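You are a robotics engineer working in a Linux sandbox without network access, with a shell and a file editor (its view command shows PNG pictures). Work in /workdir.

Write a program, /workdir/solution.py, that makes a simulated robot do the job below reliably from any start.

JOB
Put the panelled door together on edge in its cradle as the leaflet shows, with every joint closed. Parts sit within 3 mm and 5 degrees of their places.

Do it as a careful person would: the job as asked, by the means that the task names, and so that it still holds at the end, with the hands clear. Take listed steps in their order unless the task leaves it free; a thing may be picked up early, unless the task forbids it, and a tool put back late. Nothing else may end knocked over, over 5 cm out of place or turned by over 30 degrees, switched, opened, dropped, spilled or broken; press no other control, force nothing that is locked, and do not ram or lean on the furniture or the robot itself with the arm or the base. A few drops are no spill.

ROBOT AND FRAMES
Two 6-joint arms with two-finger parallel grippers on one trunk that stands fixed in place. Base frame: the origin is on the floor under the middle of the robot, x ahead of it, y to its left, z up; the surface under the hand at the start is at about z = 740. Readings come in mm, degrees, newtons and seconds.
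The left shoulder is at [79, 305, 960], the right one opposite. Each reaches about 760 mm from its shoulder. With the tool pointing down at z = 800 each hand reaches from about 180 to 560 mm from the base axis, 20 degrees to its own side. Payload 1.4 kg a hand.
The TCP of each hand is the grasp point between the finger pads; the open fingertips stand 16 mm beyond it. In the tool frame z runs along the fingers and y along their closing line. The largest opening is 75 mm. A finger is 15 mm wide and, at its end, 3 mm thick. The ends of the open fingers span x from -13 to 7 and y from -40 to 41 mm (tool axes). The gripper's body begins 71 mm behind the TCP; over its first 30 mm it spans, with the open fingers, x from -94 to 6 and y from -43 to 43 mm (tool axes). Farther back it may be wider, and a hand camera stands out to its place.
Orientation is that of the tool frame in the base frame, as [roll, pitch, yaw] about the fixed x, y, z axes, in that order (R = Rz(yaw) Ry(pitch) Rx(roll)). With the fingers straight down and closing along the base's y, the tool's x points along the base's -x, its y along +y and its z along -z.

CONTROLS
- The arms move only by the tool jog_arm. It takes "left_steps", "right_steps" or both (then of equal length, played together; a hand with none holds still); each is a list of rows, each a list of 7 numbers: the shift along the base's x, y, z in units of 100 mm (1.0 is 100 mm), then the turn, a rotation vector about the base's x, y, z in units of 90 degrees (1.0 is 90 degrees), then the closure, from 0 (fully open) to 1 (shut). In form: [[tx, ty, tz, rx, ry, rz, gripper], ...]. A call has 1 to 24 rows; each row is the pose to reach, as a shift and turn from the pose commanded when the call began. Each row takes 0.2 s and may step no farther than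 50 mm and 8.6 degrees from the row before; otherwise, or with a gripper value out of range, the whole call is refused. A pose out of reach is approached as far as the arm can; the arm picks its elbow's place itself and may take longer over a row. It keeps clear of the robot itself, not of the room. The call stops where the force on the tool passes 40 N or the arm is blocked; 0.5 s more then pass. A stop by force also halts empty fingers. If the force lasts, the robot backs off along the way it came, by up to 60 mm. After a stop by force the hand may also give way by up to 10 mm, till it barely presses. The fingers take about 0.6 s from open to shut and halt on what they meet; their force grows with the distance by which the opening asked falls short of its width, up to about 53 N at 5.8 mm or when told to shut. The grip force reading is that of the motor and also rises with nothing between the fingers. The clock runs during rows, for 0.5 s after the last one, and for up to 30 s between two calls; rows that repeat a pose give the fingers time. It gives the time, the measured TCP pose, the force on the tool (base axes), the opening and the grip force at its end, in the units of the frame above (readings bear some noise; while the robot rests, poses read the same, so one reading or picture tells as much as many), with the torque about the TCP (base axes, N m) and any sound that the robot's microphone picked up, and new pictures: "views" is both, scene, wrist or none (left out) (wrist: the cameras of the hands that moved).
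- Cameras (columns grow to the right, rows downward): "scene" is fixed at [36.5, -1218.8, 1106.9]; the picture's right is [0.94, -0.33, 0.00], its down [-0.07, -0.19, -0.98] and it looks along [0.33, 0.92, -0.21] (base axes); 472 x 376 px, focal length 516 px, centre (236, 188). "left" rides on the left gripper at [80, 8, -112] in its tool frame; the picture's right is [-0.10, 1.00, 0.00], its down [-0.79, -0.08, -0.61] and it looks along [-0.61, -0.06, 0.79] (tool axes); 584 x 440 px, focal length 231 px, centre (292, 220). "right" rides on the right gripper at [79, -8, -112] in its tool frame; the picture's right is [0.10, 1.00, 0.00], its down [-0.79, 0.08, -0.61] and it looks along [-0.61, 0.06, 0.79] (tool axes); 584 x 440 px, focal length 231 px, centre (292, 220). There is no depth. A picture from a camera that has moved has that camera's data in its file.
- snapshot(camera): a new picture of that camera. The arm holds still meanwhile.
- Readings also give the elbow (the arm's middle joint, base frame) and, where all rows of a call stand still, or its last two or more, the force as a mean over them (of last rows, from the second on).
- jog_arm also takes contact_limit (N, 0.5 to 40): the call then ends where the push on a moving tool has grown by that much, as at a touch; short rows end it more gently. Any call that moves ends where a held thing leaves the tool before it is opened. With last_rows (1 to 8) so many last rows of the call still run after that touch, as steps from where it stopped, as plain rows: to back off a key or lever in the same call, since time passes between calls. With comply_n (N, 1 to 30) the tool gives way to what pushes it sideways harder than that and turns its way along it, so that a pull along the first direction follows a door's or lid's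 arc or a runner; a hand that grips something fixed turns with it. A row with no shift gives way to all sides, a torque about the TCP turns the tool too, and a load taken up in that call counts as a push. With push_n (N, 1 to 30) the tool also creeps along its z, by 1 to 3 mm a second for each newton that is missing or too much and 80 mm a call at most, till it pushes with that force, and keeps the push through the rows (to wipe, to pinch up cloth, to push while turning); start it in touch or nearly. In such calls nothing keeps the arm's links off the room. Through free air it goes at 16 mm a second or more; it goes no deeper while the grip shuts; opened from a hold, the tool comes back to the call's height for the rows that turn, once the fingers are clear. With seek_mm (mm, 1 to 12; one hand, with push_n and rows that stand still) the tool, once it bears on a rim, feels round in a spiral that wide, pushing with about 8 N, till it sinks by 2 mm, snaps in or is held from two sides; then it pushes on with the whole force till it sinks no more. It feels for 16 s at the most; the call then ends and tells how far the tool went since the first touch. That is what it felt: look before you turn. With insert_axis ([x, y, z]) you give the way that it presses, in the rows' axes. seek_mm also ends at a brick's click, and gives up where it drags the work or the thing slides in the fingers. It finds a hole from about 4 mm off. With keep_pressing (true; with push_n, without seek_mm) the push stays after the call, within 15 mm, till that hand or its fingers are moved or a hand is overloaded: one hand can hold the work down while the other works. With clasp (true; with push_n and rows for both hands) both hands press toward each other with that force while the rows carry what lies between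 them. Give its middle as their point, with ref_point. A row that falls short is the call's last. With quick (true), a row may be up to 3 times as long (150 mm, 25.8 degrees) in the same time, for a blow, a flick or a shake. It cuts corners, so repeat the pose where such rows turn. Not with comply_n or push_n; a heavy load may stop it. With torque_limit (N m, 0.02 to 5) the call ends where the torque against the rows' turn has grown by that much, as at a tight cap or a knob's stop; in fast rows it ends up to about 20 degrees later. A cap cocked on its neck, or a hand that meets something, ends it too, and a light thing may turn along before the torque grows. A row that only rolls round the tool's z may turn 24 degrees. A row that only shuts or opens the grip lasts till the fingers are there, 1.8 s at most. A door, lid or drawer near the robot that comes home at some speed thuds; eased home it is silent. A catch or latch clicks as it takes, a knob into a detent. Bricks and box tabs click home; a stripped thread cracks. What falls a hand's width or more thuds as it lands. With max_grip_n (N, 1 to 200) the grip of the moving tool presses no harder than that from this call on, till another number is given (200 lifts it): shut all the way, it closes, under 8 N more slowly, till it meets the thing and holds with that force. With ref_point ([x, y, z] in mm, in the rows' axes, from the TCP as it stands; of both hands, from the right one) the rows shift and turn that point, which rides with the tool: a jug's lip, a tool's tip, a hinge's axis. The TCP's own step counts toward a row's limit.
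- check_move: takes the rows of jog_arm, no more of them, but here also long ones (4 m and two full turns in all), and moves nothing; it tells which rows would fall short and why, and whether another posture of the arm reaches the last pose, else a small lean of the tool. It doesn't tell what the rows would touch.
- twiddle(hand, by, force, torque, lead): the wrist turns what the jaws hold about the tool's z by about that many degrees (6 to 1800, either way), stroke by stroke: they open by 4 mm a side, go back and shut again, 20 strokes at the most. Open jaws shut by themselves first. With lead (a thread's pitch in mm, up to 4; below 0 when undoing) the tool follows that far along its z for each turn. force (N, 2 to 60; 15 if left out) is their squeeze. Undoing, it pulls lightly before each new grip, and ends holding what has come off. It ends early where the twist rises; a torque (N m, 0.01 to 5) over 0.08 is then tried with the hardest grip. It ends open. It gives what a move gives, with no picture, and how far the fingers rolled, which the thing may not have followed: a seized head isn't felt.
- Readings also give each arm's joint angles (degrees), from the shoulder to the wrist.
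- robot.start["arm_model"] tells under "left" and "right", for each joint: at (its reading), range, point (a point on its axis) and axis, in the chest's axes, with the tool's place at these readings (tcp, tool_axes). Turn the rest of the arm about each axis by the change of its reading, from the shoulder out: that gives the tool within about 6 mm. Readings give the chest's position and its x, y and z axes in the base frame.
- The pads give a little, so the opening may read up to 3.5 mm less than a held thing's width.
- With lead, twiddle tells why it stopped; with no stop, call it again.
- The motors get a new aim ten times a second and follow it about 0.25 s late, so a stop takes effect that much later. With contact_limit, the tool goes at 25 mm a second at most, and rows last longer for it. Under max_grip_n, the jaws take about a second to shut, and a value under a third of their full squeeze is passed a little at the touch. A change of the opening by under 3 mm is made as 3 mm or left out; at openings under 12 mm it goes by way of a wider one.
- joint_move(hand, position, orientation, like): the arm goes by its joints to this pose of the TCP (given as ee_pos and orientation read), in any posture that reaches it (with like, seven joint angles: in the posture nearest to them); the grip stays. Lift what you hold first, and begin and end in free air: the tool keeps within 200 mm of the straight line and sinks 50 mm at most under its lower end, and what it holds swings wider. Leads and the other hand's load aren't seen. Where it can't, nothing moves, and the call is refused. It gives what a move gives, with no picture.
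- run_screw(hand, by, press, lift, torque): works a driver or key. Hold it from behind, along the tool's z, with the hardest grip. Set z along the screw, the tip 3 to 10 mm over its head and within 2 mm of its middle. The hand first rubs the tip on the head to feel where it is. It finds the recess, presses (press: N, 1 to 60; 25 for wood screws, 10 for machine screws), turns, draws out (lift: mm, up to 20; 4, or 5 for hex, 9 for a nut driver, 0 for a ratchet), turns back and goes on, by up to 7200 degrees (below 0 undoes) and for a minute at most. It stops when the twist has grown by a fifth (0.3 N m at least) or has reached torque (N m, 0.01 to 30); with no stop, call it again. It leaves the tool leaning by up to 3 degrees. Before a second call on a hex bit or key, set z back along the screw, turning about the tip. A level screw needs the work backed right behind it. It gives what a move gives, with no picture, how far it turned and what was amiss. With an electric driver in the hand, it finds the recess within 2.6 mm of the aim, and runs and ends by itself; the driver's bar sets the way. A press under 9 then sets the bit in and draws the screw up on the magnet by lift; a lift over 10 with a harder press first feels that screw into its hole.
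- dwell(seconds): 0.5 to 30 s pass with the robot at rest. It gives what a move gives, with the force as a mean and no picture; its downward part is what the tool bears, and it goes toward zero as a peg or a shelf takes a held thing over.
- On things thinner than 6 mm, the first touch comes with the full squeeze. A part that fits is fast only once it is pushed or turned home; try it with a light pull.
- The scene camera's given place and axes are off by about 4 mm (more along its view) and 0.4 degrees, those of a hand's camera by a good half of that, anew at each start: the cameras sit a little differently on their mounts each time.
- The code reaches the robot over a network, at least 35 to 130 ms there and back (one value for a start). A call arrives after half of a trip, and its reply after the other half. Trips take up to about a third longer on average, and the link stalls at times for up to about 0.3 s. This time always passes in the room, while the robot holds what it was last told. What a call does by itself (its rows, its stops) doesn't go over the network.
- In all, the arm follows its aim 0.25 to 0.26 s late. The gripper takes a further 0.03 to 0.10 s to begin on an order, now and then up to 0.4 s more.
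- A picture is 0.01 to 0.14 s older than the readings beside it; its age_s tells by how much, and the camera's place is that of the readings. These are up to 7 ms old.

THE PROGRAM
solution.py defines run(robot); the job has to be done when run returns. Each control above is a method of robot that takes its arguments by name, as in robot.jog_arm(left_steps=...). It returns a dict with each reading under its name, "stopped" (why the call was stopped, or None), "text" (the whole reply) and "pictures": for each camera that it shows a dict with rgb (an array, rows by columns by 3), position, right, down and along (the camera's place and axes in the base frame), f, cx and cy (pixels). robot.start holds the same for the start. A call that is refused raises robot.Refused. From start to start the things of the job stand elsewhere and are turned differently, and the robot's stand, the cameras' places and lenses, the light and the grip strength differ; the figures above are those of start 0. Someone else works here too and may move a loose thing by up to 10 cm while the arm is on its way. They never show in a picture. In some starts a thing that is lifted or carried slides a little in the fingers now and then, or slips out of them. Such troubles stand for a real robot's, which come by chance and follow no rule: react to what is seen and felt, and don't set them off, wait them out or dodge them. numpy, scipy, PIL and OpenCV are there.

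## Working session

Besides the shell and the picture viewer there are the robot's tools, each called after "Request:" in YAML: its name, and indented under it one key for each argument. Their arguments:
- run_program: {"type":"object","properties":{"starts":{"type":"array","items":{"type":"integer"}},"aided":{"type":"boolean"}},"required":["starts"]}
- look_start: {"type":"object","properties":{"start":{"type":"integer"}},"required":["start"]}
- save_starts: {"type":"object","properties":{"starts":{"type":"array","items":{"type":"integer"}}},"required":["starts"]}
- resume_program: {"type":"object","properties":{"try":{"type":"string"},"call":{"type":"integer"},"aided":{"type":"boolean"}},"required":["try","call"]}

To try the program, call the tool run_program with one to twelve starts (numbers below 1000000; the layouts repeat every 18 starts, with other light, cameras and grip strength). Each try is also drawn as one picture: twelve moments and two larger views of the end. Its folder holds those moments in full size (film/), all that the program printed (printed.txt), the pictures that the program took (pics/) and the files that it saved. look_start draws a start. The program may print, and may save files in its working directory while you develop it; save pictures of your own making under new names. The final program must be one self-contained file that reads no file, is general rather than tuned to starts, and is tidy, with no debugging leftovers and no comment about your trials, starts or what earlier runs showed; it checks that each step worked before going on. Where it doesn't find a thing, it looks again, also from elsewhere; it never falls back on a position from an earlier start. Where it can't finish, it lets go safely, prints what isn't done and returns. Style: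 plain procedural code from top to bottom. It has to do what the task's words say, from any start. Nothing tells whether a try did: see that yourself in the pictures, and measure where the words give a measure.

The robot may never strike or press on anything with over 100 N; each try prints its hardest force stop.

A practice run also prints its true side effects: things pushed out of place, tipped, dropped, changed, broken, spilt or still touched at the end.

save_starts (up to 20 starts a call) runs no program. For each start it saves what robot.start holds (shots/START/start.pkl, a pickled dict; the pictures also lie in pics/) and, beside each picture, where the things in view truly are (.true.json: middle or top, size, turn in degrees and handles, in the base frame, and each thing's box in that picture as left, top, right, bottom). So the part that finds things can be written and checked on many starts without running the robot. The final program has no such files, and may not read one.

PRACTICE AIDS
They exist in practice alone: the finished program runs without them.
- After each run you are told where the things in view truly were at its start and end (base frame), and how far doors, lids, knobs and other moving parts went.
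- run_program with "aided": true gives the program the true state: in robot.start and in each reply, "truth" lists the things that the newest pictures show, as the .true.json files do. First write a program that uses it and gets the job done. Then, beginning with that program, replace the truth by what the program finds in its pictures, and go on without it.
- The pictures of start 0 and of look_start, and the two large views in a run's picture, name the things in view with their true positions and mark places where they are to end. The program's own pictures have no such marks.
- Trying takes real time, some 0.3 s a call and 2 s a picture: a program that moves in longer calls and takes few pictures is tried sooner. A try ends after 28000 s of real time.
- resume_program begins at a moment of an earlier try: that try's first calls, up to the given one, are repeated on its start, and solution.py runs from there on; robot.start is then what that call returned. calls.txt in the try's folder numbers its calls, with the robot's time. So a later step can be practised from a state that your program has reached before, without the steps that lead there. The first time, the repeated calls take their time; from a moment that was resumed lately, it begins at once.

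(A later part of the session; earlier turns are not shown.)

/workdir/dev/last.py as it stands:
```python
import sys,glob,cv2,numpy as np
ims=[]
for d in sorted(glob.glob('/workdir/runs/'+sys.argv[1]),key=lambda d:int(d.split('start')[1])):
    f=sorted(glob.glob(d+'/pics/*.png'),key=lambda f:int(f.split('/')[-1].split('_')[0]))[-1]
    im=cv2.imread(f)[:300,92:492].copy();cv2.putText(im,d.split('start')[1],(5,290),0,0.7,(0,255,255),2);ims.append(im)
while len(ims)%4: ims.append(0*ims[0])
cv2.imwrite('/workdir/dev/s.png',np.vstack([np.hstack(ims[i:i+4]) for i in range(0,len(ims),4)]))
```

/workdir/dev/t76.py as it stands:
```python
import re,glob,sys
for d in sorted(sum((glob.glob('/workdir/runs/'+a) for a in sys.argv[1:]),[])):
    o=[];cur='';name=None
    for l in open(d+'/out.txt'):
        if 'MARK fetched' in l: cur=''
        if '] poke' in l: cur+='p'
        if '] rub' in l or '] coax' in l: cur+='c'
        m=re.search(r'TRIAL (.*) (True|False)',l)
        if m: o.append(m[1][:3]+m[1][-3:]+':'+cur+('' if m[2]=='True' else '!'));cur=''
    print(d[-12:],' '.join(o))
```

Request:
run_program:
  starts: [144,145,146,147,148,149,150,151,152,153,154,155]

```text
start 144: the program ran to its end; ended at 1875 s after 1510 calls; force stops 0; side effects: none; picture: runs/049_start144/film.png
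truly, at the start (base frame, mm): ash stile middle [597.0, 9.0, 758.0], turned -73.0 degrees; ash stile middle [494.0, 339.0, 758.0], turned 25.0 degrees; ash rail middle [347.0, -213.0, 750.0], turned -106.0 degrees; ash rail middle [339.0, -420.0, 750.0], turned -97.0 degrees; ash muntin middle [338.0, -339.0, 750.0], turned -79.0 degrees; walnut panel middle [544.0, -334.0, 823.0], turned -123.0 degrees; walnut panel middle [588.0, -363.0, 823.0], turned -123.0 degrees; model drawer middle [326.0, 595.0, 760.0], turned -87.0 degrees; model drawer middle [439.0, 595.0, 760.0], turned -90.0 degrees; panel holder middle [566.0, -348.0, 752.0], turned -123.0 degrees; striped model door middle [331.0, 725.0, 793.0], turned -90.0 degrees; model drawer middle [552.0, 595.0, 760.0], turned -93.0 degrees; striped model door middle [369.0, 725.0, 793.0], turned -90.0 degrees; narrow model backboard middle [411.0, 725.0, 793.0], turned -90.0 degrees; narrow model backboard middle [449.0, 725.0, 793.0], turned -90.0 degrees; back holder middle [430.0, 725.0, 753.0], turned -90.0 degrees
truly, at the end (base frame, mm): ash stile middle [470.0, -30.0, 770.0], turned -90.0 degrees; ash stile middle [470.0, -30.0, 944.0], turned -90.0 degrees; ash rail middle [470.0, 92.0, 857.0], turned -90.0 degrees; ash rail middle [470.0, -152.0, 857.0], turned 90.0 degrees; ash muntin middle [470.0, -30.0, 857.0], turned -90.0 degrees; walnut panel middle [470.0, 29.0, 856.0], turned -90.0 degrees; walnut panel middle [470.0, -91.0, 856.0], turned -90.0 degrees; model drawer middle [326.0, 595.0, 760.0], turned -87.0 degrees; striped model door middle [331.0, 725.0, 793.0], turned -90.0 degrees; model drawer middle [439.0, 595.0, 760.0], turned -90.0 degrees; striped model door middle [369.0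, 725.0, 793.0], turned -90.0 degrees; narrow model backboard middle [411.0, 725.0, 793.0], turned -90.0 degrees; narrow model backboard middle [449.0, 725.0, 793.0], turned -90.0 degrees; back holder middle [430.0, 725.0, 753.0], turned -90.0 degrees; model drawer middle [552.0, 595.0, 760.0], turned -93.0 degrees; panel holder middle [565.0, -348.0, 752.0], turned -124.0 degrees
Trying again: I can't find the second rail.
The door is together.

start 145: the program ran to its end; ended at 940 s after 912 calls; force stops 0; side effects: none; picture: runs/049_start145/film.png
truly, at the start (base frame, mm): ash stile middle [258.0, 57.0, 758.0], turned -84.0 degrees; ash stile middle [418.0, 417.0, 758.0], turned 17.0 degrees; ash rail middle [294.0, -136.0, 750.0], turned -90.0 degrees; ash rail middle [334.0, -365.0, 750.0], turned -79.0 degrees; ash muntin middle [263.0, -231.0, 750.0], turned -115.0 degrees; walnut panel middle [447.0, -241.0, 823.0], turned -67.0 degrees; walnut panel middle [495.0, -221.0, 823.0], turned -67.0 degrees; panel holder middle [471.0, -231.0, 752.0], turned -67.0 degrees; leaflet middle [600.0, 85.0, 873.0], turned -86.0 degrees
truly, at the end (base frame, mm): ash stile middle [370.0, 70.0, 770.0], turned -90.0 degrees; ash stile middle [370.0, 69.0, 944.0], turned -90.0 degrees; ash rail middle [370.0, 191.0, 857.0], turned -90.0 degrees; ash rail middle [370.0, -53.0, 857.0], turned 90.0 degrees; ash muntin middle [370.0, 69.0, 857.0], turned -90.0 degrees; walnut panel middle [370.0, 128.0, 856.0], turned 90.0 degrees; walnut panel middle [370.0, 8.0, 856.0], turned 90.0 degrees; panel holder middle [470.0, -231.0, 752.0], turned -67.0 degrees
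The door is together.

start 146: the program ran to its end; ended at 1258 s after 1356 calls; force stops 0; side effects: none; picture: runs/049_start146/film.png
truly, at the start (base frame, mm): ash stile middle [341.0, 245.0, 758.0], turned -127.0 degrees; ash stile middle [406.0, 425.0, 758.0], turned 3.0 degrees; ash rail middle [366.0, -121.0, 750.0], turned -99.0 degrees; ash rail middle [354.0, -349.0, 750.0], turned -91.0 degrees; ash muntin middle [393.0, -265.0, 750.0], turned -85.0 degrees; walnut panel middle [539.0, -269.0, 823.0], turned -107.0 degrees; walnut panel middle [589.0, -284.0, 823.0], turned -107.0 degrees; panel holder middle [564.0, -277.0, 752.0], turned -107.0 degrees
truly, at the end (base frame, mm): ash stile middle [470.0, 70.0, 770.0], turned 90.0 degrees; ash stile middle [470.0, 70.0, 944.0], turned -90.0 degrees; ash rail middle [470.0, 192.0, 857.0], turned -90.0 degrees; ash rail middle [470.0, -52.0, 857.0], turned 90.0 degrees; ash muntin middle [470.0, 70.0, 857.0], turned 90.0 degrees; walnut panel middle [469.0, 131.0, 856.0], turned -90.0 degrees; walnut panel middle [469.0, 11.0, 856.0], turned -90.0 degrees; model drawer middle [326.0, 695.0, 760.0], turned -87.0 degrees; model drawer middle [439.0, 695.0, 760.0], turned -90.0 degrees; striped model door middle [369.0, 825.0, 793.0], turned -90.0 degrees; narrow model backboard middle [411.0, 825.0, 793.0], turned -90.0 degrees
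The door is together.

start 147: the program ran to its end; ended at 955 s after 876 calls; force stops 0; side effects: none; picture: runs/049_start147/film.png
truly, at the start (base frame, mm): ash stile middle [549.0, 30.0, 758.0], turned -91.0 degrees; ash stile middle [560.0, 311.0, 758.0], turned -13.0 degrees; ash rail middle [432.0, -258.0, 750.0], turned -105.0 degrees; ash rail middle [431.0, -454.0, 750.0], turned -72.0 degrees; ash muntin middle [433.0, -369.0, 750.0], turned -92.0 degrees; walnut panel middle [633.0, -328.0, 823.0], turned -122.0 degrees; walnut panel middle [677.0, -356.0, 823.0], turned -122.0 degrees; model drawer middle [326.0, 595.0, 760.0], turned -87.0 degrees; model drawer middle [439.0, 595.0, 760.0], turned -90.0 degrees; panel holder middle [655.0, -342.0, 752.0], turned -122.0 degrees; striped model door middle [331.0, 725.0, 793.0], turned -90.0 degrees; model drawer middle [552.0, 595.0, 760.0], turned -93.0 degrees; striped model door middle [369.0, 725.0, 793.0], turned -90.0 degrees; narrow model backboard middle [411.0, 725.0, 793.0], turned -90.0 degrees; narrow model backboard middle [449.0, 725.0, 793.0], turned -90.0 degrees; back holder middle [430.0, 725.0, 753.0], turned -90.0 degrees
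truly, at the end (base frame, mm): ash stile middle [470.0, -30.0, 770.0], turned -90.0 degrees; ash stile middle [470.0, -30.0, 944.0], turned -90.0 degrees; ash rail middle [470.0, 92.0, 857.0], turned -90.0 degrees; ash rail middle [470.0, -152.0, 857.0], turned 90.0 degrees; ash muntin middle [470.0, -30.0, 857.0], turned -90.0 degrees; walnut panel middle [470.0, 30.0, 856.0], turned -90.0 degrees; walnut panel middle [470.0, -91.0, 856.0], turned -90.0 degrees; model drawer middle [326.0, 595.0, 760.0], turned -87.0 degrees; striped model door middle [331.0, 725.0, 793.0], turned -90.0 degrees; model drawer middle [439.0, 595.0, 760.0], turned -90.0 degrees; back holder middle [430.0, 725.0, 753.0], turned -90.0 degrees; wide model backboard middle [487.0, 725.0, 793.0], turned -90.0 degrees; model drawer middle [552.0, 595.0, 760.0], turned -93.0 degrees; wide model backboard middle [525.0, 725.0, 793.0], turned -90.0 degrees
The door is together.

start 148: the program ran to its end; ended at 883 s after 745 calls; force stops 0; side effects: none; picture: runs/049_start148/film.png
truly, at the start (base frame, mm): ash stile middle [388.0, 395.0, 758.0], turned -7.0 degrees; ash stile middle [391.0, 483.0, 758.0], turned 8.0 degrees; ash rail middle [302.0, -63.0, 750.0], turned -94.0 degrees; ash rail middle [348.0, -222.0, 750.0], turned -75.0 degrees; ash muntin middle [360.0, -124.0, 750.0], turned -93.0 degrees; walnut panel middle [516.0, -107.0, 823.0], turned -118.0 degrees; walnut panel middle [561.0, -132.0, 823.0], turned -118.0 degrees; leaflet middle [682.0, 313.0, 873.0], turned -99.0 degrees
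truly, at the end (base frame, mm): ash stile middle [420.0, 170.0, 770.0], turned -90.0 degrees; ash stile middle [420.0, 170.0, 944.0], turned 90.0 degrees; ash rail middle [420.0, 48.0, 857.0], turned 90.0 degrees; ash rail middle [420.0, 292.0, 857.0], turned -90.0 degrees; ash muntin middle [420.0, 170.0, 857.0], turned 90.0 degrees; walnut panel middle [420.0, 230.0, 856.0], turned -90.0 degrees; walnut panel middle [420.0, 109.0, 856.0], turned -90.0 degrees; model drawer middle [276.0, 795.0, 760.0], turned -87.0 degrees
Trying again: the first rail has slipped out of the right hand.
The door is together.

start 149: the program ran to its end; ended at 896 s after 873 calls; force stops 0; side effects: none; picture: runs/049_start149/film.png
truly, at the start (base frame, mm): ash stile middle [615.0, 158.0, 758.0], turned 104.0 degrees; ash stile middle [523.0, 384.0, 758.0], turned -5.0 degrees; ash rail middle [355.0, -48.0, 750.0], turned -85.0 degrees; ash rail middle [494.0, -253.0, 750.0], turned -69.0 degrees; ash muntin middle [384.0, -168.0, 750.0], turned -90.0 degrees; walnut panel middle [556.0, -97.0, 823.0], turned -98.0 degrees; walnut panel middle [607.0, -104.0, 823.0], turned -98.0 degrees; panel holder middle [581.0, -101.0, 752.0], turned -98.0 degrees
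truly, at the end (base frame, mm): ash stile middle [470.0, 170.0, 770.0], turned 90.0 degrees; ash stile middle [470.0, 170.0, 944.0], turned -90.0 degrees; ash rail middle [470.0, 292.0, 857.0], turned -90.0 degrees; ash rail middle [470.0, 47.0, 857.0], turned 90.0 degrees; ash muntin middle [470.0, 170.0, 857.0], turned -90.0 degrees; walnut panel middle [470.0, 230.0, 856.0], turned -90.0 degrees; walnut panel middle [470.0, 110.0, 856.0], turned -90.0 degrees
The door is together.

start 150: the program ran to its end; ended at 920 s after 830 calls; force stops 0; side effects: none; picture: runs/049_start150/film.png
truly, at the start (base frame, mm): ash stile middle [596.0, 227.0, 758.0], turned 116.0 degrees; ash stile middle [488.0, 479.0, 758.0], turned -11.0 degrees; ash rail middle [337.0, -86.0, 750.0], turned -96.0 degrees; ash rail middle [415.0, -301.0, 750.0], turned -62.0 degrees; ash muntin middle [402.0, -163.0, 750.0], turned -101.0 degrees; walnut panel middle [558.0, -100.0, 823.0], turned -94.0 degrees; walnut panel middle [610.0, -104.0, 823.0], turned -94.0 degrees; panel holder middle [584.0, -102.0, 752.0], turned -94.0 degrees; model drawer middle [326.0, 745.0, 760.0], turned -87.0 degrees; model drawer middle [439.0, 745.0, 760.0], turned -90.0 degrees
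truly, at the end (base frame, mm): ash stile middle [470.0, 120.0, 770.0], turned 90.0 degrees; ash stile middle [470.0, 121.0, 944.0], turned -90.0 degrees; ash rail middle [470.0, -2.0, 857.0], turned 90.0 degrees; ash rail middle [470.0, 242.0, 857.0], turned -90.0 degrees; ash muntin middle [470.0, 120.0, 857.0], turned 90.0 degrees; walnut panel middle [470.0, 181.0, 856.0], turned -90.0 degrees; walnut panel middle [470.0, 61.0, 856.0], turned -90.0 degrees; model drawer middle [326.0, 745.0, 760.0], turned -87.0 degrees; model drawer middle [439.0, 745.0, 760.0], turned -90.0 degrees
The door is together.

start 151: the program ran to its end; ended at 1224 s after 1259 calls; force stops 0; side effects: none; picture: runs/049_start151/film.png
truly, at the start (base frame, mm): ash stile middle [457.0, 434.0, 758.0], turned -175.0 degrees; ash stile middle [495.0, 536.0, 758.0], turned -12.0 degrees; ash rail middle [455.0, -59.0, 750.0], turned -75.0 degrees; ash rail middle [485.0, -270.0, 750.0], turned -117.0 degrees; ash muntin middle [440.0, -170.0, 750.0], turned -87.0 degrees; walnut panel middle [614.0, -130.0, 823.0], turned -63.0 degrees; walnut panel middle [661.0, -107.0, 823.0], turned -63.0 degrees
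truly, at the end (base frame, mm): ash stile middle [520.0, 170.0, 770.0], turned 90.0 degrees; ash stile middle [519.0, 170.0, 944.0], turned -90.0 degrees; ash rail middle [520.0, 292.0, 857.0], turned -90.0 degrees; ash rail middle [519.0, 48.0, 857.0], turned 90.0 degrees; ash muntin middle [520.0, 170.0, 857.0], turned -90.0 degrees; walnut panel middle [520.0, 230.0, 856.0], turned -90.0 degrees; walnut panel middle [520.0, 111.0, 856.0], turned -90.0 degrees
The door is together.

start 152: the program ran to its end; ended at 1190 s after 1010 calls; force stops 0; side effects: none; picture: runs/049_start152/film.png
truly, at the start (base frame, mm): ash stile middle [388.0, 136.0, 758.0], turned 104.0 degrees; ash stile middle [541.0, 555.0, 758.0], turned 0.0 degrees; ash rail middle [503.0, -47.0, 750.0], turned -94.0 degrees; ash rail middle [437.0, -207.0, 750.0], turned -78.0 degrees; ash muntin middle [405.0, -114.0, 750.0], turned -93.0 degrees; walnut panel middle [593.0, -164.0, 823.0], turned -116.0 degrees; walnut panel middle [640.0, -187.0, 823.0], turned -116.0 degrees
truly, at the end (base frame, mm): ash stile middle [520.0, 170.0, 770.0], turned 90.0 degrees; ash stile middle [520.0, 170.0, 944.0], turned -90.0 degrees; ash rail middle [520.0, 292.0, 857.0], turned -90.0 degrees; ash muntin middle [520.0, 170.0, 857.0], turned -90.0 degrees; walnut panel middle [520.0, 230.0, 856.0], turned -90.0 degrees; walnut panel middle [520.0, 109.0, 856.0], turned -90.0 degrees
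Trying again: the bottom stile has slipped out of the left hand.
The door is together.

start 153: the program ran to its end; ended at 2105 s after 2688 calls; force stops 0; side effects: none; picture: runs/049_start153/film.png
truly, at the start (base frame, mm): ash stile middle [432.0, 204.0, 758.0], turned 169.0 degrees; ash stile middle [373.0, 329.0, 758.0], turned -7.0 degrees; ash rail middle [327.0, -223.0, 750.0], turned -105.0 degrees; ash rail middle [317.0, -402.0, 750.0], turned -98.0 degrees; ash muntin middle [349.0, -307.0, 750.0], turned -89.0 degrees; walnut panel middle [513.0, -285.0, 823.0], turned -94.0 degrees; walnut panel middle [565.0, -288.0, 823.0], turned -94.0 degrees; model drawer middle [276.0, 595.0, 760.0], turned -87.0 degrees; model drawer middle [389.0, 595.0, 760.0], turned -90.0 degrees; panel holder middle [539.0, -287.0, 752.0], turned -94.0 degrees; model drawer middle [502.0, 595.0, 760.0], turned -93.0 degrees; striped model door middle [281.0, 725.0, 793.0], turned -90.0 degrees; striped model door middle [319.0, 725.0, 793.0], turned -90.0 degrees; narrow model backboard middle [361.0, 725.0, 793.0], turned -90.0 degrees; narrow model backboard middle [399.0, 725.0, 793.0], turned -90.0 degrees; wide model backboard middle [437.0, 725.0, 793.0], turned -90.0 degrees
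truly, at the end (base frame, mm): ash stile middle [420.0, -30.0, 770.0], turned 90.0 degrees; ash stile middle [419.0, -29.0, 944.0], turned -90.0 degrees; ash rail middle [420.0, 93.0, 857.0], turned -90.0 degrees; ash rail middle [419.0, -151.0, 857.0], turned 90.0 degrees; ash muntin middle [420.0, -29.0, 857.0], turned 90.0 degrees; walnut panel middle [419.0, 32.0, 856.0], turned -90.0 degrees; walnut panel middle [419.0, -90.0, 856.0], turned -90.0 degrees; model drawer middle [276.0, 595.0, 760.0], turned -87.0 degrees; model drawer middle [389.0, 595.0, 760.0], turned -90.0 degrees; striped model door middle [281.0, 725.0, 793.0], turned -90.0 degrees; striped model door middle [319.0, 725.0, 793.0], turned -90.0 degrees; narrow model backboard middle [361.0, 725.0, 793.0], turned -90.0 degrees; narrow model backboard middle [399.0, 725.0, 793.0], turned -90.0 degrees; wide model backboard middle [437.0, 725.0, 793.0], turned -90.0 degrees; back holder middle [380.0, 725.0, 753.0], turned -90.0 degrees; model drawer middle [502.0, 595.0, 760.0], turned -93.0 degrees
Trying again: the muntin has slipped out of the right hand.
The door is together.

start 154: the program ran to its end; ended at 1205 s after 1148 calls; force stops 0; side effects: none; picture: runs/049_start154/film.png
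truly, at the start (base frame, mm): ash stile middle [332.0, 76.0, 758.0], turned 92.0 degrees; ash stile middle [414.0, 348.0, 758.0], turned 9.0 degrees; ash rail middle [426.0, -193.0, 750.0], turned -125.0 degrees; ash rail middle [444.0, -406.0, 750.0], turned -74.0 degrees; ash muntin middle [365.0, -300.0, 750.0], turned -88.0 degrees; walnut panel middle [560.0, -246.0, 823.0], turned -84.0 degrees; walnut panel middle [611.0, -241.0, 823.0], turned -84.0 degrees; panel holder middle [586.0, -243.0, 752.0], turned -84.0 degrees
truly, at the end (base frame, mm): ash stile middle [470.0, 20.0, 770.0], turned 90.0 degrees; ash stile middle [470.0, 20.0, 944.0], turned -90.0 degrees; ash rail middle [470.0, 142.0, 857.0], turned -90.0 degrees; ash rail middle [470.0, -102.0, 857.0], turned 90.0 degrees; ash muntin middle [470.0, 20.0, 857.0], turned -90.0 degrees; walnut panel middle [469.0, 80.0, 856.0], turned -90.0 degrees; walnut panel middle [470.0, -39.0, 856.0], turned 90.0 degrees
Trying again: the muntin doesn't sit in the hand as planned.
Trying again: the left hand can't reach there.
Trying again: the left hand can't reach there.
The door is together.

start 155: the program ran to its end; ended at 865 s after 676 calls; force stops 0; side effects: none; picture: runs/049_start155/film.png
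truly, at the start (base frame, mm): ash stile middle [391.0, 85.0, 758.0], turned -122.0 degrees; ash stile middle [497.0, 291.0, 758.0], turned -6.0 degrees; ash rail middle [404.0, -217.0, 750.0], turned -122.0 degrees; ash rail middle [473.0, -474.0, 750.0], turned -83.0 degrees; ash muntin middle [436.0, -362.0, 750.0], turned -72.0 degrees; walnut panel middle [606.0, -362.0, 823.0], turned -84.0 degrees; walnut panel middle [658.0, -357.0, 823.0], turned -84.0 degrees; model drawer middle [376.0, 595.0, 760.0], turned -87.0 degrees; model drawer middle [489.0, 595.0, 760.0], turned -90.0 degrees; striped model door middle [381.0, 725.0, 793.0], turned -90.0 degrees; striped model door middle [419.0, 725.0, 793.0], turned -90.0 degrees; narrow model backboard middle [461.0, 725.0, 793.0], turned -90.0 degrees; narrow model backboard middle [499.0, 725.0, 793.0], turned -90.0 degrees; back holder middle [480.0, 725.0, 753.0], turned -90.0 degrees
truly, at the end (base frame, mm): ash stile middle [520.0, -30.0, 770.0], turned -90.0 degrees; ash stile middle [520.0, -30.0, 944.0], turned -90.0 degrees; ash rail middle [520.0, -152.0, 857.0], turned 90.0 degrees; ash muntin middle [520.0, -30.0, 857.0], turned -90.0 degrees; walnut panel middle [520.0, -89.0, 856.0], turned 90.0 degrees
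The door is together.
```

```bash
cd /workdir && cp -r src old/src_049 && python3 dev/stats.py '049*' && python3 dev/t76.py '049*' && python3 dev/last.py '049*'
```

```text
049_start144 L0  OK 1874s ss:| bs:w fr:Ps/wwwPs/w sr:hPPPs/w mm:Ps/ww fp:PccPPcc/ sp:Pc/ ts:Pc/w
049_start145 L1  OK 939s bs:w fr:Ps/w sr:hPs/w mm:PsPs/w fp:PcPPc/ sp:PPc/ ts:Pc/w
049_start146 L2  OK 1257s bs:w fr:PsPs/w sr:hPsPs/w mm:hPs/w fp:PcPc/ sp:PcPcPcccc/ ts:Pc/w
049_start147 L3  OK 954s bs:w fr:hP/w sr:hPs/w mm:Ps/w fp:PcPPPPc/Pc/ sp:PPPc/PPPPc/ ts:Pc/w
049_start148 L4  OK 882s bs:w| fr:hP/w sr:hPs/w mm:P/wwwP/w fp:P/ sp:PP/ ts:Pc/w
049_start149 L5  OK 895s bs:w fr:hP/w sr:hP/w mm:P/w fp:hPcc/ sp:PPcPc/ ts:Pc/w
049_start150 L6  OK 919s bs:w fr:hP/w sr:hPs/w mm:hPssPs/w fp:hPcc/ sp:Pc/ ts:Pc/w
049_start151 L7  OK 1223s bs:w fr:Ps/w sr:hPPs/w mm:Ps/w fp:hPc/ sp:hPccccPc/ ts:Pc/w
049_start152 L8  OK 1190s bs:|hw fr:hPs/w sr:hPs/w mm:Ps/w fp:hhPcPc/ sp:PcPPc/ ts:PPPcP/w
049_start153 L9  OK 2104s bs:w fr:PPPs/w sr:hPs/w| mm:hPPs/w fp:PccPPPcPcPc/ sp:PPc/ ts:PPPPccPPccXPcccPcPPccccPccPcXPPPPPPccc/w
049_start154 L10 OK 1204s bs:w fr:hPs/w sr:hPs/w mm:|Ps/w fp:Pcc|P|hPc/ sp:Pc/PPPc/ ts:Pc/w
049_start155 L11 OK 864s bs:w fr:Ps/w sr:hPsPs/w mm:Ps/w fp:Pc/ sp:Pc/ ts:PPPc/w
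049_start144 firail:pc firail:pc secail:pppc muntin:pc firnel:pccppcc secnel:pc topile:pc
049_start145 firail:pc secail:pc muntin:pcpc firnel:pcppc secnel:ppc topile:pc
049_start146 firail:pcpc secail:pcpc muntin:pc firnel:pcpc secnel:pcpcpcccc topile:pc
049_start147 firail:p secail:pc muntin:pc firnel:pcppppc firnel:pc secnel:pppc secnel:ppppc topile:pc
049_start148 firail:p secail:pc muntin:p muntin:p firnel:p secnel:pp topile:pc
049_start149 firail:p secail:p muntin:p firnel:pcc secnel:ppcpc topile:pc
049_start150 firail:p secail:pc muntin:pccpc firnel:pcc secnel:pc topile:pc
049_start151 firail:pc secail:ppc muntin:pc firnel:pc secnel:pccccpc topile:pc
049_start152 firail:pc secail:pc muntin:pc firnel:pcpc secnel:pcppc topile:pppcp
049_start153 firail:pppc secail:pc muntin:ppc firnel:pccpppcpcpc secnel:ppc topile:ppppccppcc! topile:pcccpcppccccpccpc! topile:ppppppccc
049_start154 firail:pc secail:pc muntin:pc firnel:pc secnel:pc secnel:pppc topile:pc
049_start155 firail:pc secail:pcpc muntin:pc firnel:pc secnel:pc topile:pppc
```

View /workdir/dev/s.png

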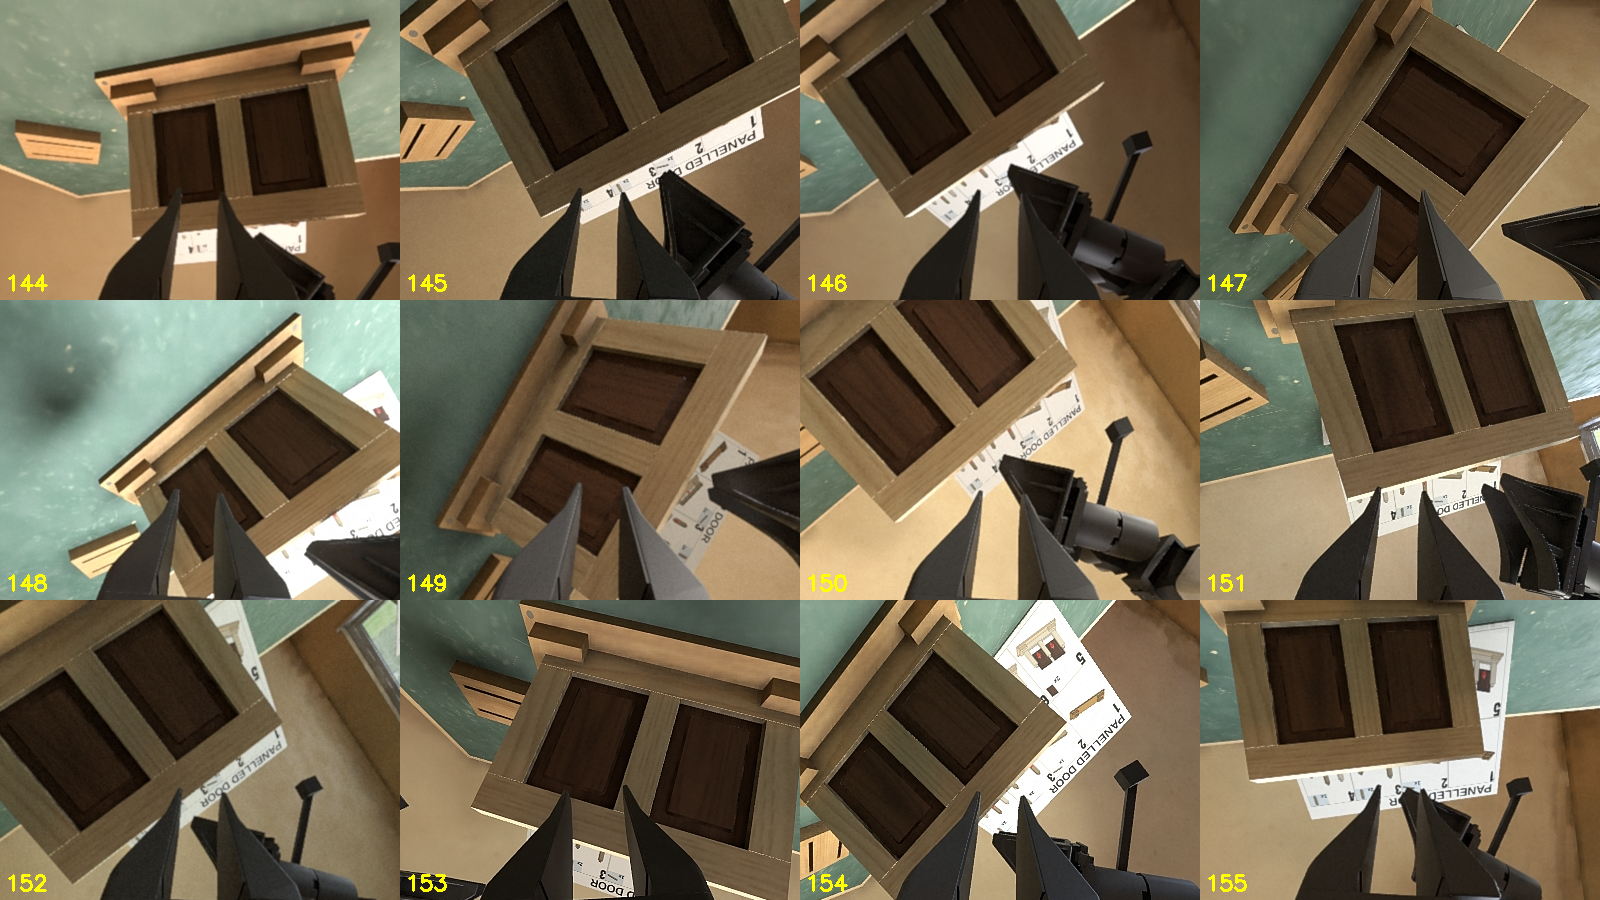

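```bash
cd /workdir && grep -E 'MARK|TRACE|STOP|CHECK|Trying' runs/049_start153/out.txt | tail -30; grep -n 'top stile' runs/049_start153/out.txt | wc -l; cat dev/hook.py
```

```text
[84] MARK checked 1 -0.1/-0.1 t=147.1 cpu=18 real=160 checks=56
[87] MARK sorted t=160.0 cpu=18 real=164 checks=59
[98] MARK fetched first rail t=177.3 cpu=20 real=177 checks=65
[126] MARK checked 2 -0.1/-0.1 t=237.1 cpu=31 real=253 checks=79
[129] MARK sorted t=248.9 cpu=31 real=257 checks=82
[140] MARK fetched second rail t=266.7 cpu=34 real=274 checks=88
[155] MARK handed t=302.8 cpu=38 real=313 checks=97
[177] MARK checked 3 0.1/0.1 t=354.3 cpu=46 real=367 checks=109
[180] MARK sorted t=367.6 cpu=46 real=372 checks=112
[189] STOPPED stopped in row 7 (right hand): the held thing left the tool; the commanded pose is now the measured one
[189] MARK PRINT Trying again: the muntin has slipped out of the right hand.
[189] TRACE notice_drop:746 < send:773 < move:797 < move:2441 < move:2518 < glide:837 < fetch:1951 < run:2346
[215] MARK tracked muntin True [ 334. -304.  750.] [-1. -0. -0.] 
[215] MARK sorted t=443.2 cpu=68 real=469 checks=131
[224] MARK fetched muntin t=467.8 cpu=72 real=490 checks=135
[241] MARK handed t=510.1 cpu=77 real=529 checks=146
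[267] MARK checked 4 -0.6/-0.6 t=559.4 cpu=82 real=577 checks=160
[271] MARK sorted t=573.3 cpu=82 real=582 checks=164
[290] MARK freed True [ 529.5  -285.89  740.12] [-25.46   2.22 116.1 ]
[291] MARK fetched first panel t=622.2 cpu=87 real=612 checks=178
[529] MARK checked 5 -0.2/-0.1 t=905.6 cpu=97 real=847 checks=382
[531] MARK sorted t=915.3 cpu=97 real=849 checks=384
[547] MARK freed True [ 529.79 -285.65  740.05] [ 25.69   0.07 122.46]
[548] MARK fetched second panel t=952.2 cpu=99 real=865 checks=395
[581] MARK checked 6 -0.4/-0.4 t=997.6 cpu=103 real=898 checks=410
[584] MARK sorted t=1009.9 cpu=103 real=902 checks=413
[595] MARK fetched top stile t=1028.0 cpu=105 real=912 checks=419
[1469] MARK checked 7 0.2/0.5 t=2090.6 cpu=207 real=2149 checks=1211
[1473] MARK PRINT The door is together.
[1473] MARK end t=2104.5 cpu=207 real=2153 checks=1215
21


import pickle as _pickle, copy as _copy, traceback as _tb
np.set_printoptions(precision=2,suppress=True,linewidth=200)
_LOG=[];_G=SimpleNamespace(out=None,calls=0,checks=0,t=0,cpu0=0,S=None)
def P(*a):
    if _G.out is None: _G.out=open('out.txt','w')
    _print(f'[{_G.calls}]',*a,file=_G.out,flush=True)
def _dump(S):
    d={k:v for k,v in vars(S).items() if k!='robot'}
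    return _pickle.dumps(d)
class _Spy:
    def __init__(s,r): s.r=r;s.start=r.start;s.Refused=r.Refused
    def __getattr__(s,n):
        f=getattr(s.r,n)
        if n=='check_move':
            def c(**k):
                r=f(**k);_G.checks+=1
                if 'short' in r['text']: P('CHECK',r['text'][:150])
                return r
            return c
        def g(**k):
            st=_dump(_G.S) if _G.S is not None else None
            r=f(**k);_G.calls+=1;_G.t=r.get('t',_G.t)
            if st is not None and not r.get('pictures'): st=_pickle.dumps({a:b for a,b in _pickle.loads(st).items() if a!='P'})
            if len(_LOG)>0: _pickle.dump(_LOG.pop(),_G.log)
            if n!='snapshot': _G.last=r
            _LOG.append(dict(n=_G.calls,name=n,args=k,reply=r,S=st))
            if r.get('stopped'): P('STOPPED',r['stopped'])
            return r
        return g
def _mark(S,tag):
    P('MARK',tag,f't={_G.t} cpu={_time.process_time()-_G.cpu0:.0f} real={_time.monotonic()-_G.t0:.0f} checks={_G.checks}')
    open(f'state_{_G.calls}.pkl','wb').write(_dump(S))
_run0=run;_new0=new_state
def new_state(robot):
    if _STATE is not None: _G.calls=_STATE[0];_G.S=SimpleNamespace(robot=robot,**_pickle.loads(_STATE[1]))
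    else: _G.S=_new0(robot)
    return _G.S
def run(robot):
    _watchdog(2400);_G.log=open('log.pkl','wb');_G.cpu0=_time.process_time();_G.t0=_time.monotonic();_G.verbose=0
    try: _run0(_Spy(robot))
    except BaseException as e:
        P(_tb.format_exc());print('EXC',repr(e)[:200])
    _mark(_G.S,'end')
    _pickle.dump(_LOG.pop(),_G.log);_G.log.close()
    _sig.alarm(0)
_look0=look
def look(S,hand):
    v=_look0(S,hand)
    P('look',hand,' '.join(f"{n[:3]}{n[-3:]}:{a}/{b:.2f}" for n,(a,b) in v['seen'].items()),'LOST '+','.join(v['lost']) if v['lost'] else '')
    _LOG[-1]['after']=_dump(S)
    return v
_refit0=refit
def refit(S,view,name,*a):
    T=where(S,name);b=view['seen'].get(name);_refit0(S,view,name,*a)
    if view['seen'].get(name) is not b: P('REFIT',name,'%.2f>%.2f'%(b[1] if b else 0,view['seen'][name][1]),(inv(T)@where(S,name))[:3,3].round(1),turn_of(inv(T)@where(S,name)).round(1))
_move0=move
def move(S,hand,Q):
    _move0(S,hand,Q);a=S.arms[hand]
    if getattr(_G,'verbose',1): P('move',hand,len(Q),'err',Q[-1]-a.q,'sag',a.sag)
def rel(S,name,point=(0,0,0)):
    T=inv(seat(S,name))@where(S,name)
    return "d=%.1f %.1f %.1f t=%.1f %.1f %.1f"%(*(apply(T,point)-point),*turn_of(T))
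def force(S,h):
    r=_G.last
    return "F=%.0f %.0f %.0f w=%.1f"%(*(r.get(h+"_mean force") or r[h+"_force"]),r[h+"_width"])
def desc(o,goal=pose()):
    if not o: return '----NONE----'
    c=o.cost;hs=o.hand[0]
    while o.then: o=o.then;hs+=o.hand[0]
    g=inv(o.flip)@o.grasp;T=goal@g;z=T[:3,2]
    return f"{hs} c{c:.1f} p{g[1,3]:.0f},{g[2,3]:.0f} dir{np.degrees(np.arctan2(z[1],z[0])):.0f}/{np.degrees(np.arccos(-z[2])):.0f}{'u' if T[2,0]>.01 else ''} h{o.height:.0f}"
def _wrap(n,after):
    f=globals()[n]
    def g(S,*a,**k):
        r=f(S,*a,**k);after(S,r,*a,**k);return r
    globals()[n]=g
def _held(S): return ' | '.join(rel(S,a.holds,foot_of(a.holds))+' '+force(S,h) for h,a in S.arms.items() if a.holds)
_wrap('place',lambda S,r,*a,**k:P('place',_held(S)))
_creep0=creep
def creep(S,name,goal,push,point,*a):
    _G.cr=[];_creep0(S,name,goal,push,point,*a);c=_G.cr;_G.cr=None
    if c: P('creep to %.0f,%.0f:'%tuple((inv(seat(S,name))@goal@np.r_[foot_of(name),1])[:2]),' '.join(c))
def _pr(S,r,n,ps,F,p,**k):
    if getattr(_G,'cr',None) is None: P('press',np.array(F,float).reshape(-1,3)[-1],_held(S))
    else: e=ends(S,n);_G.cr.append('[%.0f,%.0f>%.0f,%.0f|%.0f,%.0f]'%(*F[:2],*e.mean(0)[:2],*(e[:,2]-DEPTH[KINDS[n]])))
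_wrap('press',_pr)
_wrap('rub',lambda S,r,n,way,F,yaw:P('rub',way*F,yaw))
_wrap('poke',lambda S,r,n,b,*a:P('poke',b.round(1),_held(S)))
def _tips(S):
    if not any(a.holds in PANELS+('top stile',) for a in S.arms.values()): return ''
    n=next(a.holds for a in S.arms.values() if a.holds)
    return 'm '+' | '.join('%.1f,%.1f,%.1f'%tuple(m) for m in mouths(S,n)[::leading_side(S,n)])+' tips '+' '.join('%.1f,%.1f'%tuple(offset(S,n,(0,0,75))[:2]) for n in ('first rail','muntin','second rail'))
_wrap('watch',lambda S,r,*a,**k:P('   watch',_held(S),_tips(S)))
_wrap('plan_part',lambda S,r,n,*a,**k:P('plan',n,desc(r,seat(S,n))))
_wrap('close_on',lambda S,r,n,h,*a,**k:P('hold',n,h,r,force(S,h)))
_wrap('turn_round',lambda S,r,n:P('MARK turn',n,S.holder_turn))
_wrap('free_panel',lambda S,r,n,h:P('MARK freed',r,where(S,'holder')[:3,3],(inv(where(S,'holder'))@where(S,n))[:3,3]))
_wrap('sort_sticks',lambda S,r,*a:_mark(S,'sorted'))
_wrap('fetch',lambda S,r,n:_mark(S,'fetched '+n))
_wrap('hand_over',lambda S,r,n,*a:_mark(S,'handed'))
_wrap('check_door',lambda S,r:_mark(S,'checked %d '%len(S.done)+' '.join('%.1f/%.1f'%tuple(ends(S,n)[:,2]) for n in S.done[-1:])))
_print=print
def print(*a,**k): _print(*a,**k);P('MARK PRINT',*a)
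_back0=back_off
def back_off(S):
    P('TRACE',' < '.join(f'{f.name}:{f.lineno}' for f in _tb.extract_tb(_sys.exc_info()[2])[::-1] if f.name!='g'));_back0(S)

for _n in ('coax_panel','coax_stile'): _wrap(_n,lambda S,r,*a:r and P('coaxed'))
_wrap('enter',lambda S,r,n,*a:P('TRIAL',n,r))
```

```bash
cd /workdir && sed -n 286,405p src/g_work.py
```

```text
def fetch(S, name):
    """Picks a part up, unless a hand has it already. Gives the plan for it."""
    for _ in range(10):
        if not any(arm.holds for arm in S.arms.values()):
            sort_sticks(S)
        plan, in_holder = plan_part(S, name), name in S.in_holder
        if S.things[name].hand:
            if plan is None:
                raise Trouble(f"no hand can bring the {name} to its place")
            return plan
        if plan is None:
            if name not in S.fallen or not (scoop(S, name) or drag(S, name)):
                turn_round(S, name)
            continue
        park(S, OTHER[plan.hand])
        if in_holder:
            loosen(S, "holder", (1.5, 1.5, 0, 0, 0, 0.7))
        if not take(S, name, plan.hand, plan.grasp):
            continue
        if not in_holder:
            glide(S, plan.hand, shifted(hand_pose(S, plan.hand), 34 * EZ))
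        if not in_holder or free_panel(S, name, plan.hand):
            look(S, plan.hand)
            return plan
    raise Trouble(f"I can't get hold of the {name}")


def hand_over(S, name, plan):
    giver, taker = plan.hand, plan.then.hand
    S.failures.append((name, giver, plan.place @ grip_of(S, name)))
    travel(S, giver, solve(S, giver, plan.place @ grip_of(S, name)))
    S.failures.pop()
    if name in PANELS:
        loosen(S, name, (2, 0.1, 2, 0.3, 2, 0.3), hand_pose(S, giver))
        with suppress(NoWay):
            go_look(S, [taker], corners(S, name), 190, 330, np.outer(BOTH, where(S, name)[:3, 0]))
    if not take(S, name, taker, plan.then.grasp):
        raise Trouble(f"the {taker} hand didn't get the {name}")
    S.arms[giver].holds = None
    set_fingers(S, giver, S.arms[giver].width + 18)
    glide(S, giver, backed(hand_pose(S, giver), 55))
    look(S, giver)
    park(S, giver)


# ---------------------------------------------------------------- mating parts

UNDER = {"first panel": ("first rail", "muntin"), "second panel": ("muntin", "second rail"), "top stile": RAILS}
PLAY_OF_FRAME = 12.0
TILT = 2.5


def offset(S, name, point):
    """How far a point of a part is from its place, in the door's axes."""
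    return where(S, "cradle")[:3, :3].T @ (apply(where(S, name), point) - apply(seat(S, name), point))


def raised(S, name, up, aside=(0, 0)):
    return shifted(seat(S, name), where(S, "cradle")[:3, :3] @ (*aside, up))


def leaning(goal, pivot, shift, lean):
    """A part's pose, turned about its pivot and shifted from its goal, both in the goal's axes."""
    return goal @ pose(rot(lean), np.add(pivot, shift)) @ pose(None, -np.asarray(pivot, float))


def place(S, name, T, within=1.0, point=(0, 0, 0)):
    """Brings a held part through free air to a pose."""
    grip = grip_of(S, name)
    settle(S, S.things[name].hand, T @ grip, within, apply(inv(grip), point))


def press(S, name, poses, force, point):
    """Leads a held part through poses while it pushes with a force at one of its points."""
    bear(S, S.things[name].hand, np.array(poses) @ grip_of(S, name), force, apply(where(S, name), point))


def slide(S, name, T, force=(0, 0, 0), steps=4, point=(0, 0, 0)):
    press(S, name, [between(where(S, name), T, min(k / steps, 1)) for k in range(1, steps + 3)], force, point)


def creep(S, name, goal, push, point, floor=-np.inf):
    """Leads a part over its mates in short steps, pushing down at a point, and onward as hard as it takes.

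    It ends where the point is level with its goal or is held back, or where the part has sunk to the floor."""
    way = (apply(goal, point) - apply(where(S, name), point)) * (1, 1, 0)
    way, onward = way / np.linalg.norm(way), 0.6 * (np.linalg.norm(way) > 6)
    for k in range(16):
        now = apply(where(S, name), point)
        miss = (apply(goal, point) - now) * (1, 1, 0)
        if ends(S, name)[:, 2].max() < floor or onward > push + 3 or (k and miss @ way < 1.5):
            return
        target = now + miss / max(np.linalg.norm(miss) / 4, 1) - 1.5 * EZ
        press(S, name, [shifted(goal, target - apply(goal, point))] * 2, onward * way - push * EZ, point)
        onward += (target - apply(where(S, name), point)) @ way / (way @ springs(S, S.things[name].hand, now)[1] @ way)


def bring(S, name, plan, aslant):
    """Carries a part to over its seat, and sets the other hand to watch. Gives the hands whose cameras see it.

    The second camera looks across the first one's line of sight, or so many degrees aslant of that."""
    hand, kind = plan.hand, KINDS[name]
    grip, half = grip_of(S, name), MODELS[kind]["high"][0, 1]
    above = leaning(seat(S, name), foot_of(name), (0, 0, DEPTH[kind] + 26), (0, -LEAN.get(kind, 0), 0))
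    travel(S, hand, solve(S, hand, above @ grip))
    loosen(S, name, (2, 0.1, 2, 0.3, 2, 0.3), hand_pose(S, hand))
    look(S, hand)
    points = apply(raised(S, name, DEPTH[kind]), foot_of(name) + np.array(
        [(x, y, z) for x in (-11, 11) for y in (-half, 0, half) for z in (-8, 2, 25)]))
    across = rot(aslant * EZ) @ np.cross(EZ, points.mean(0) - camera_state(S, {"hand": hand})[0][:3, 3])
    faces = 0.9 * np.outer(BOTH, across / np.linalg.norm(across)) + 0.44 * EZ
    lowest = raised(S, name, plan.height) @ grip
    later = [body for T in (lowest, withdrawn(kind, lowest)) for body in arm_bodies(S, hand, solve(S, hand, T))]
    for near, far in ((130 + half / 3, 330), (330, 480)):
        with suppress(NoWay):
            check_length(S, go_look(S, [OTHER[hand]], points, near, far, faces, later), name)
            return [hand, OTHER[hand]]
    return [hand]
```

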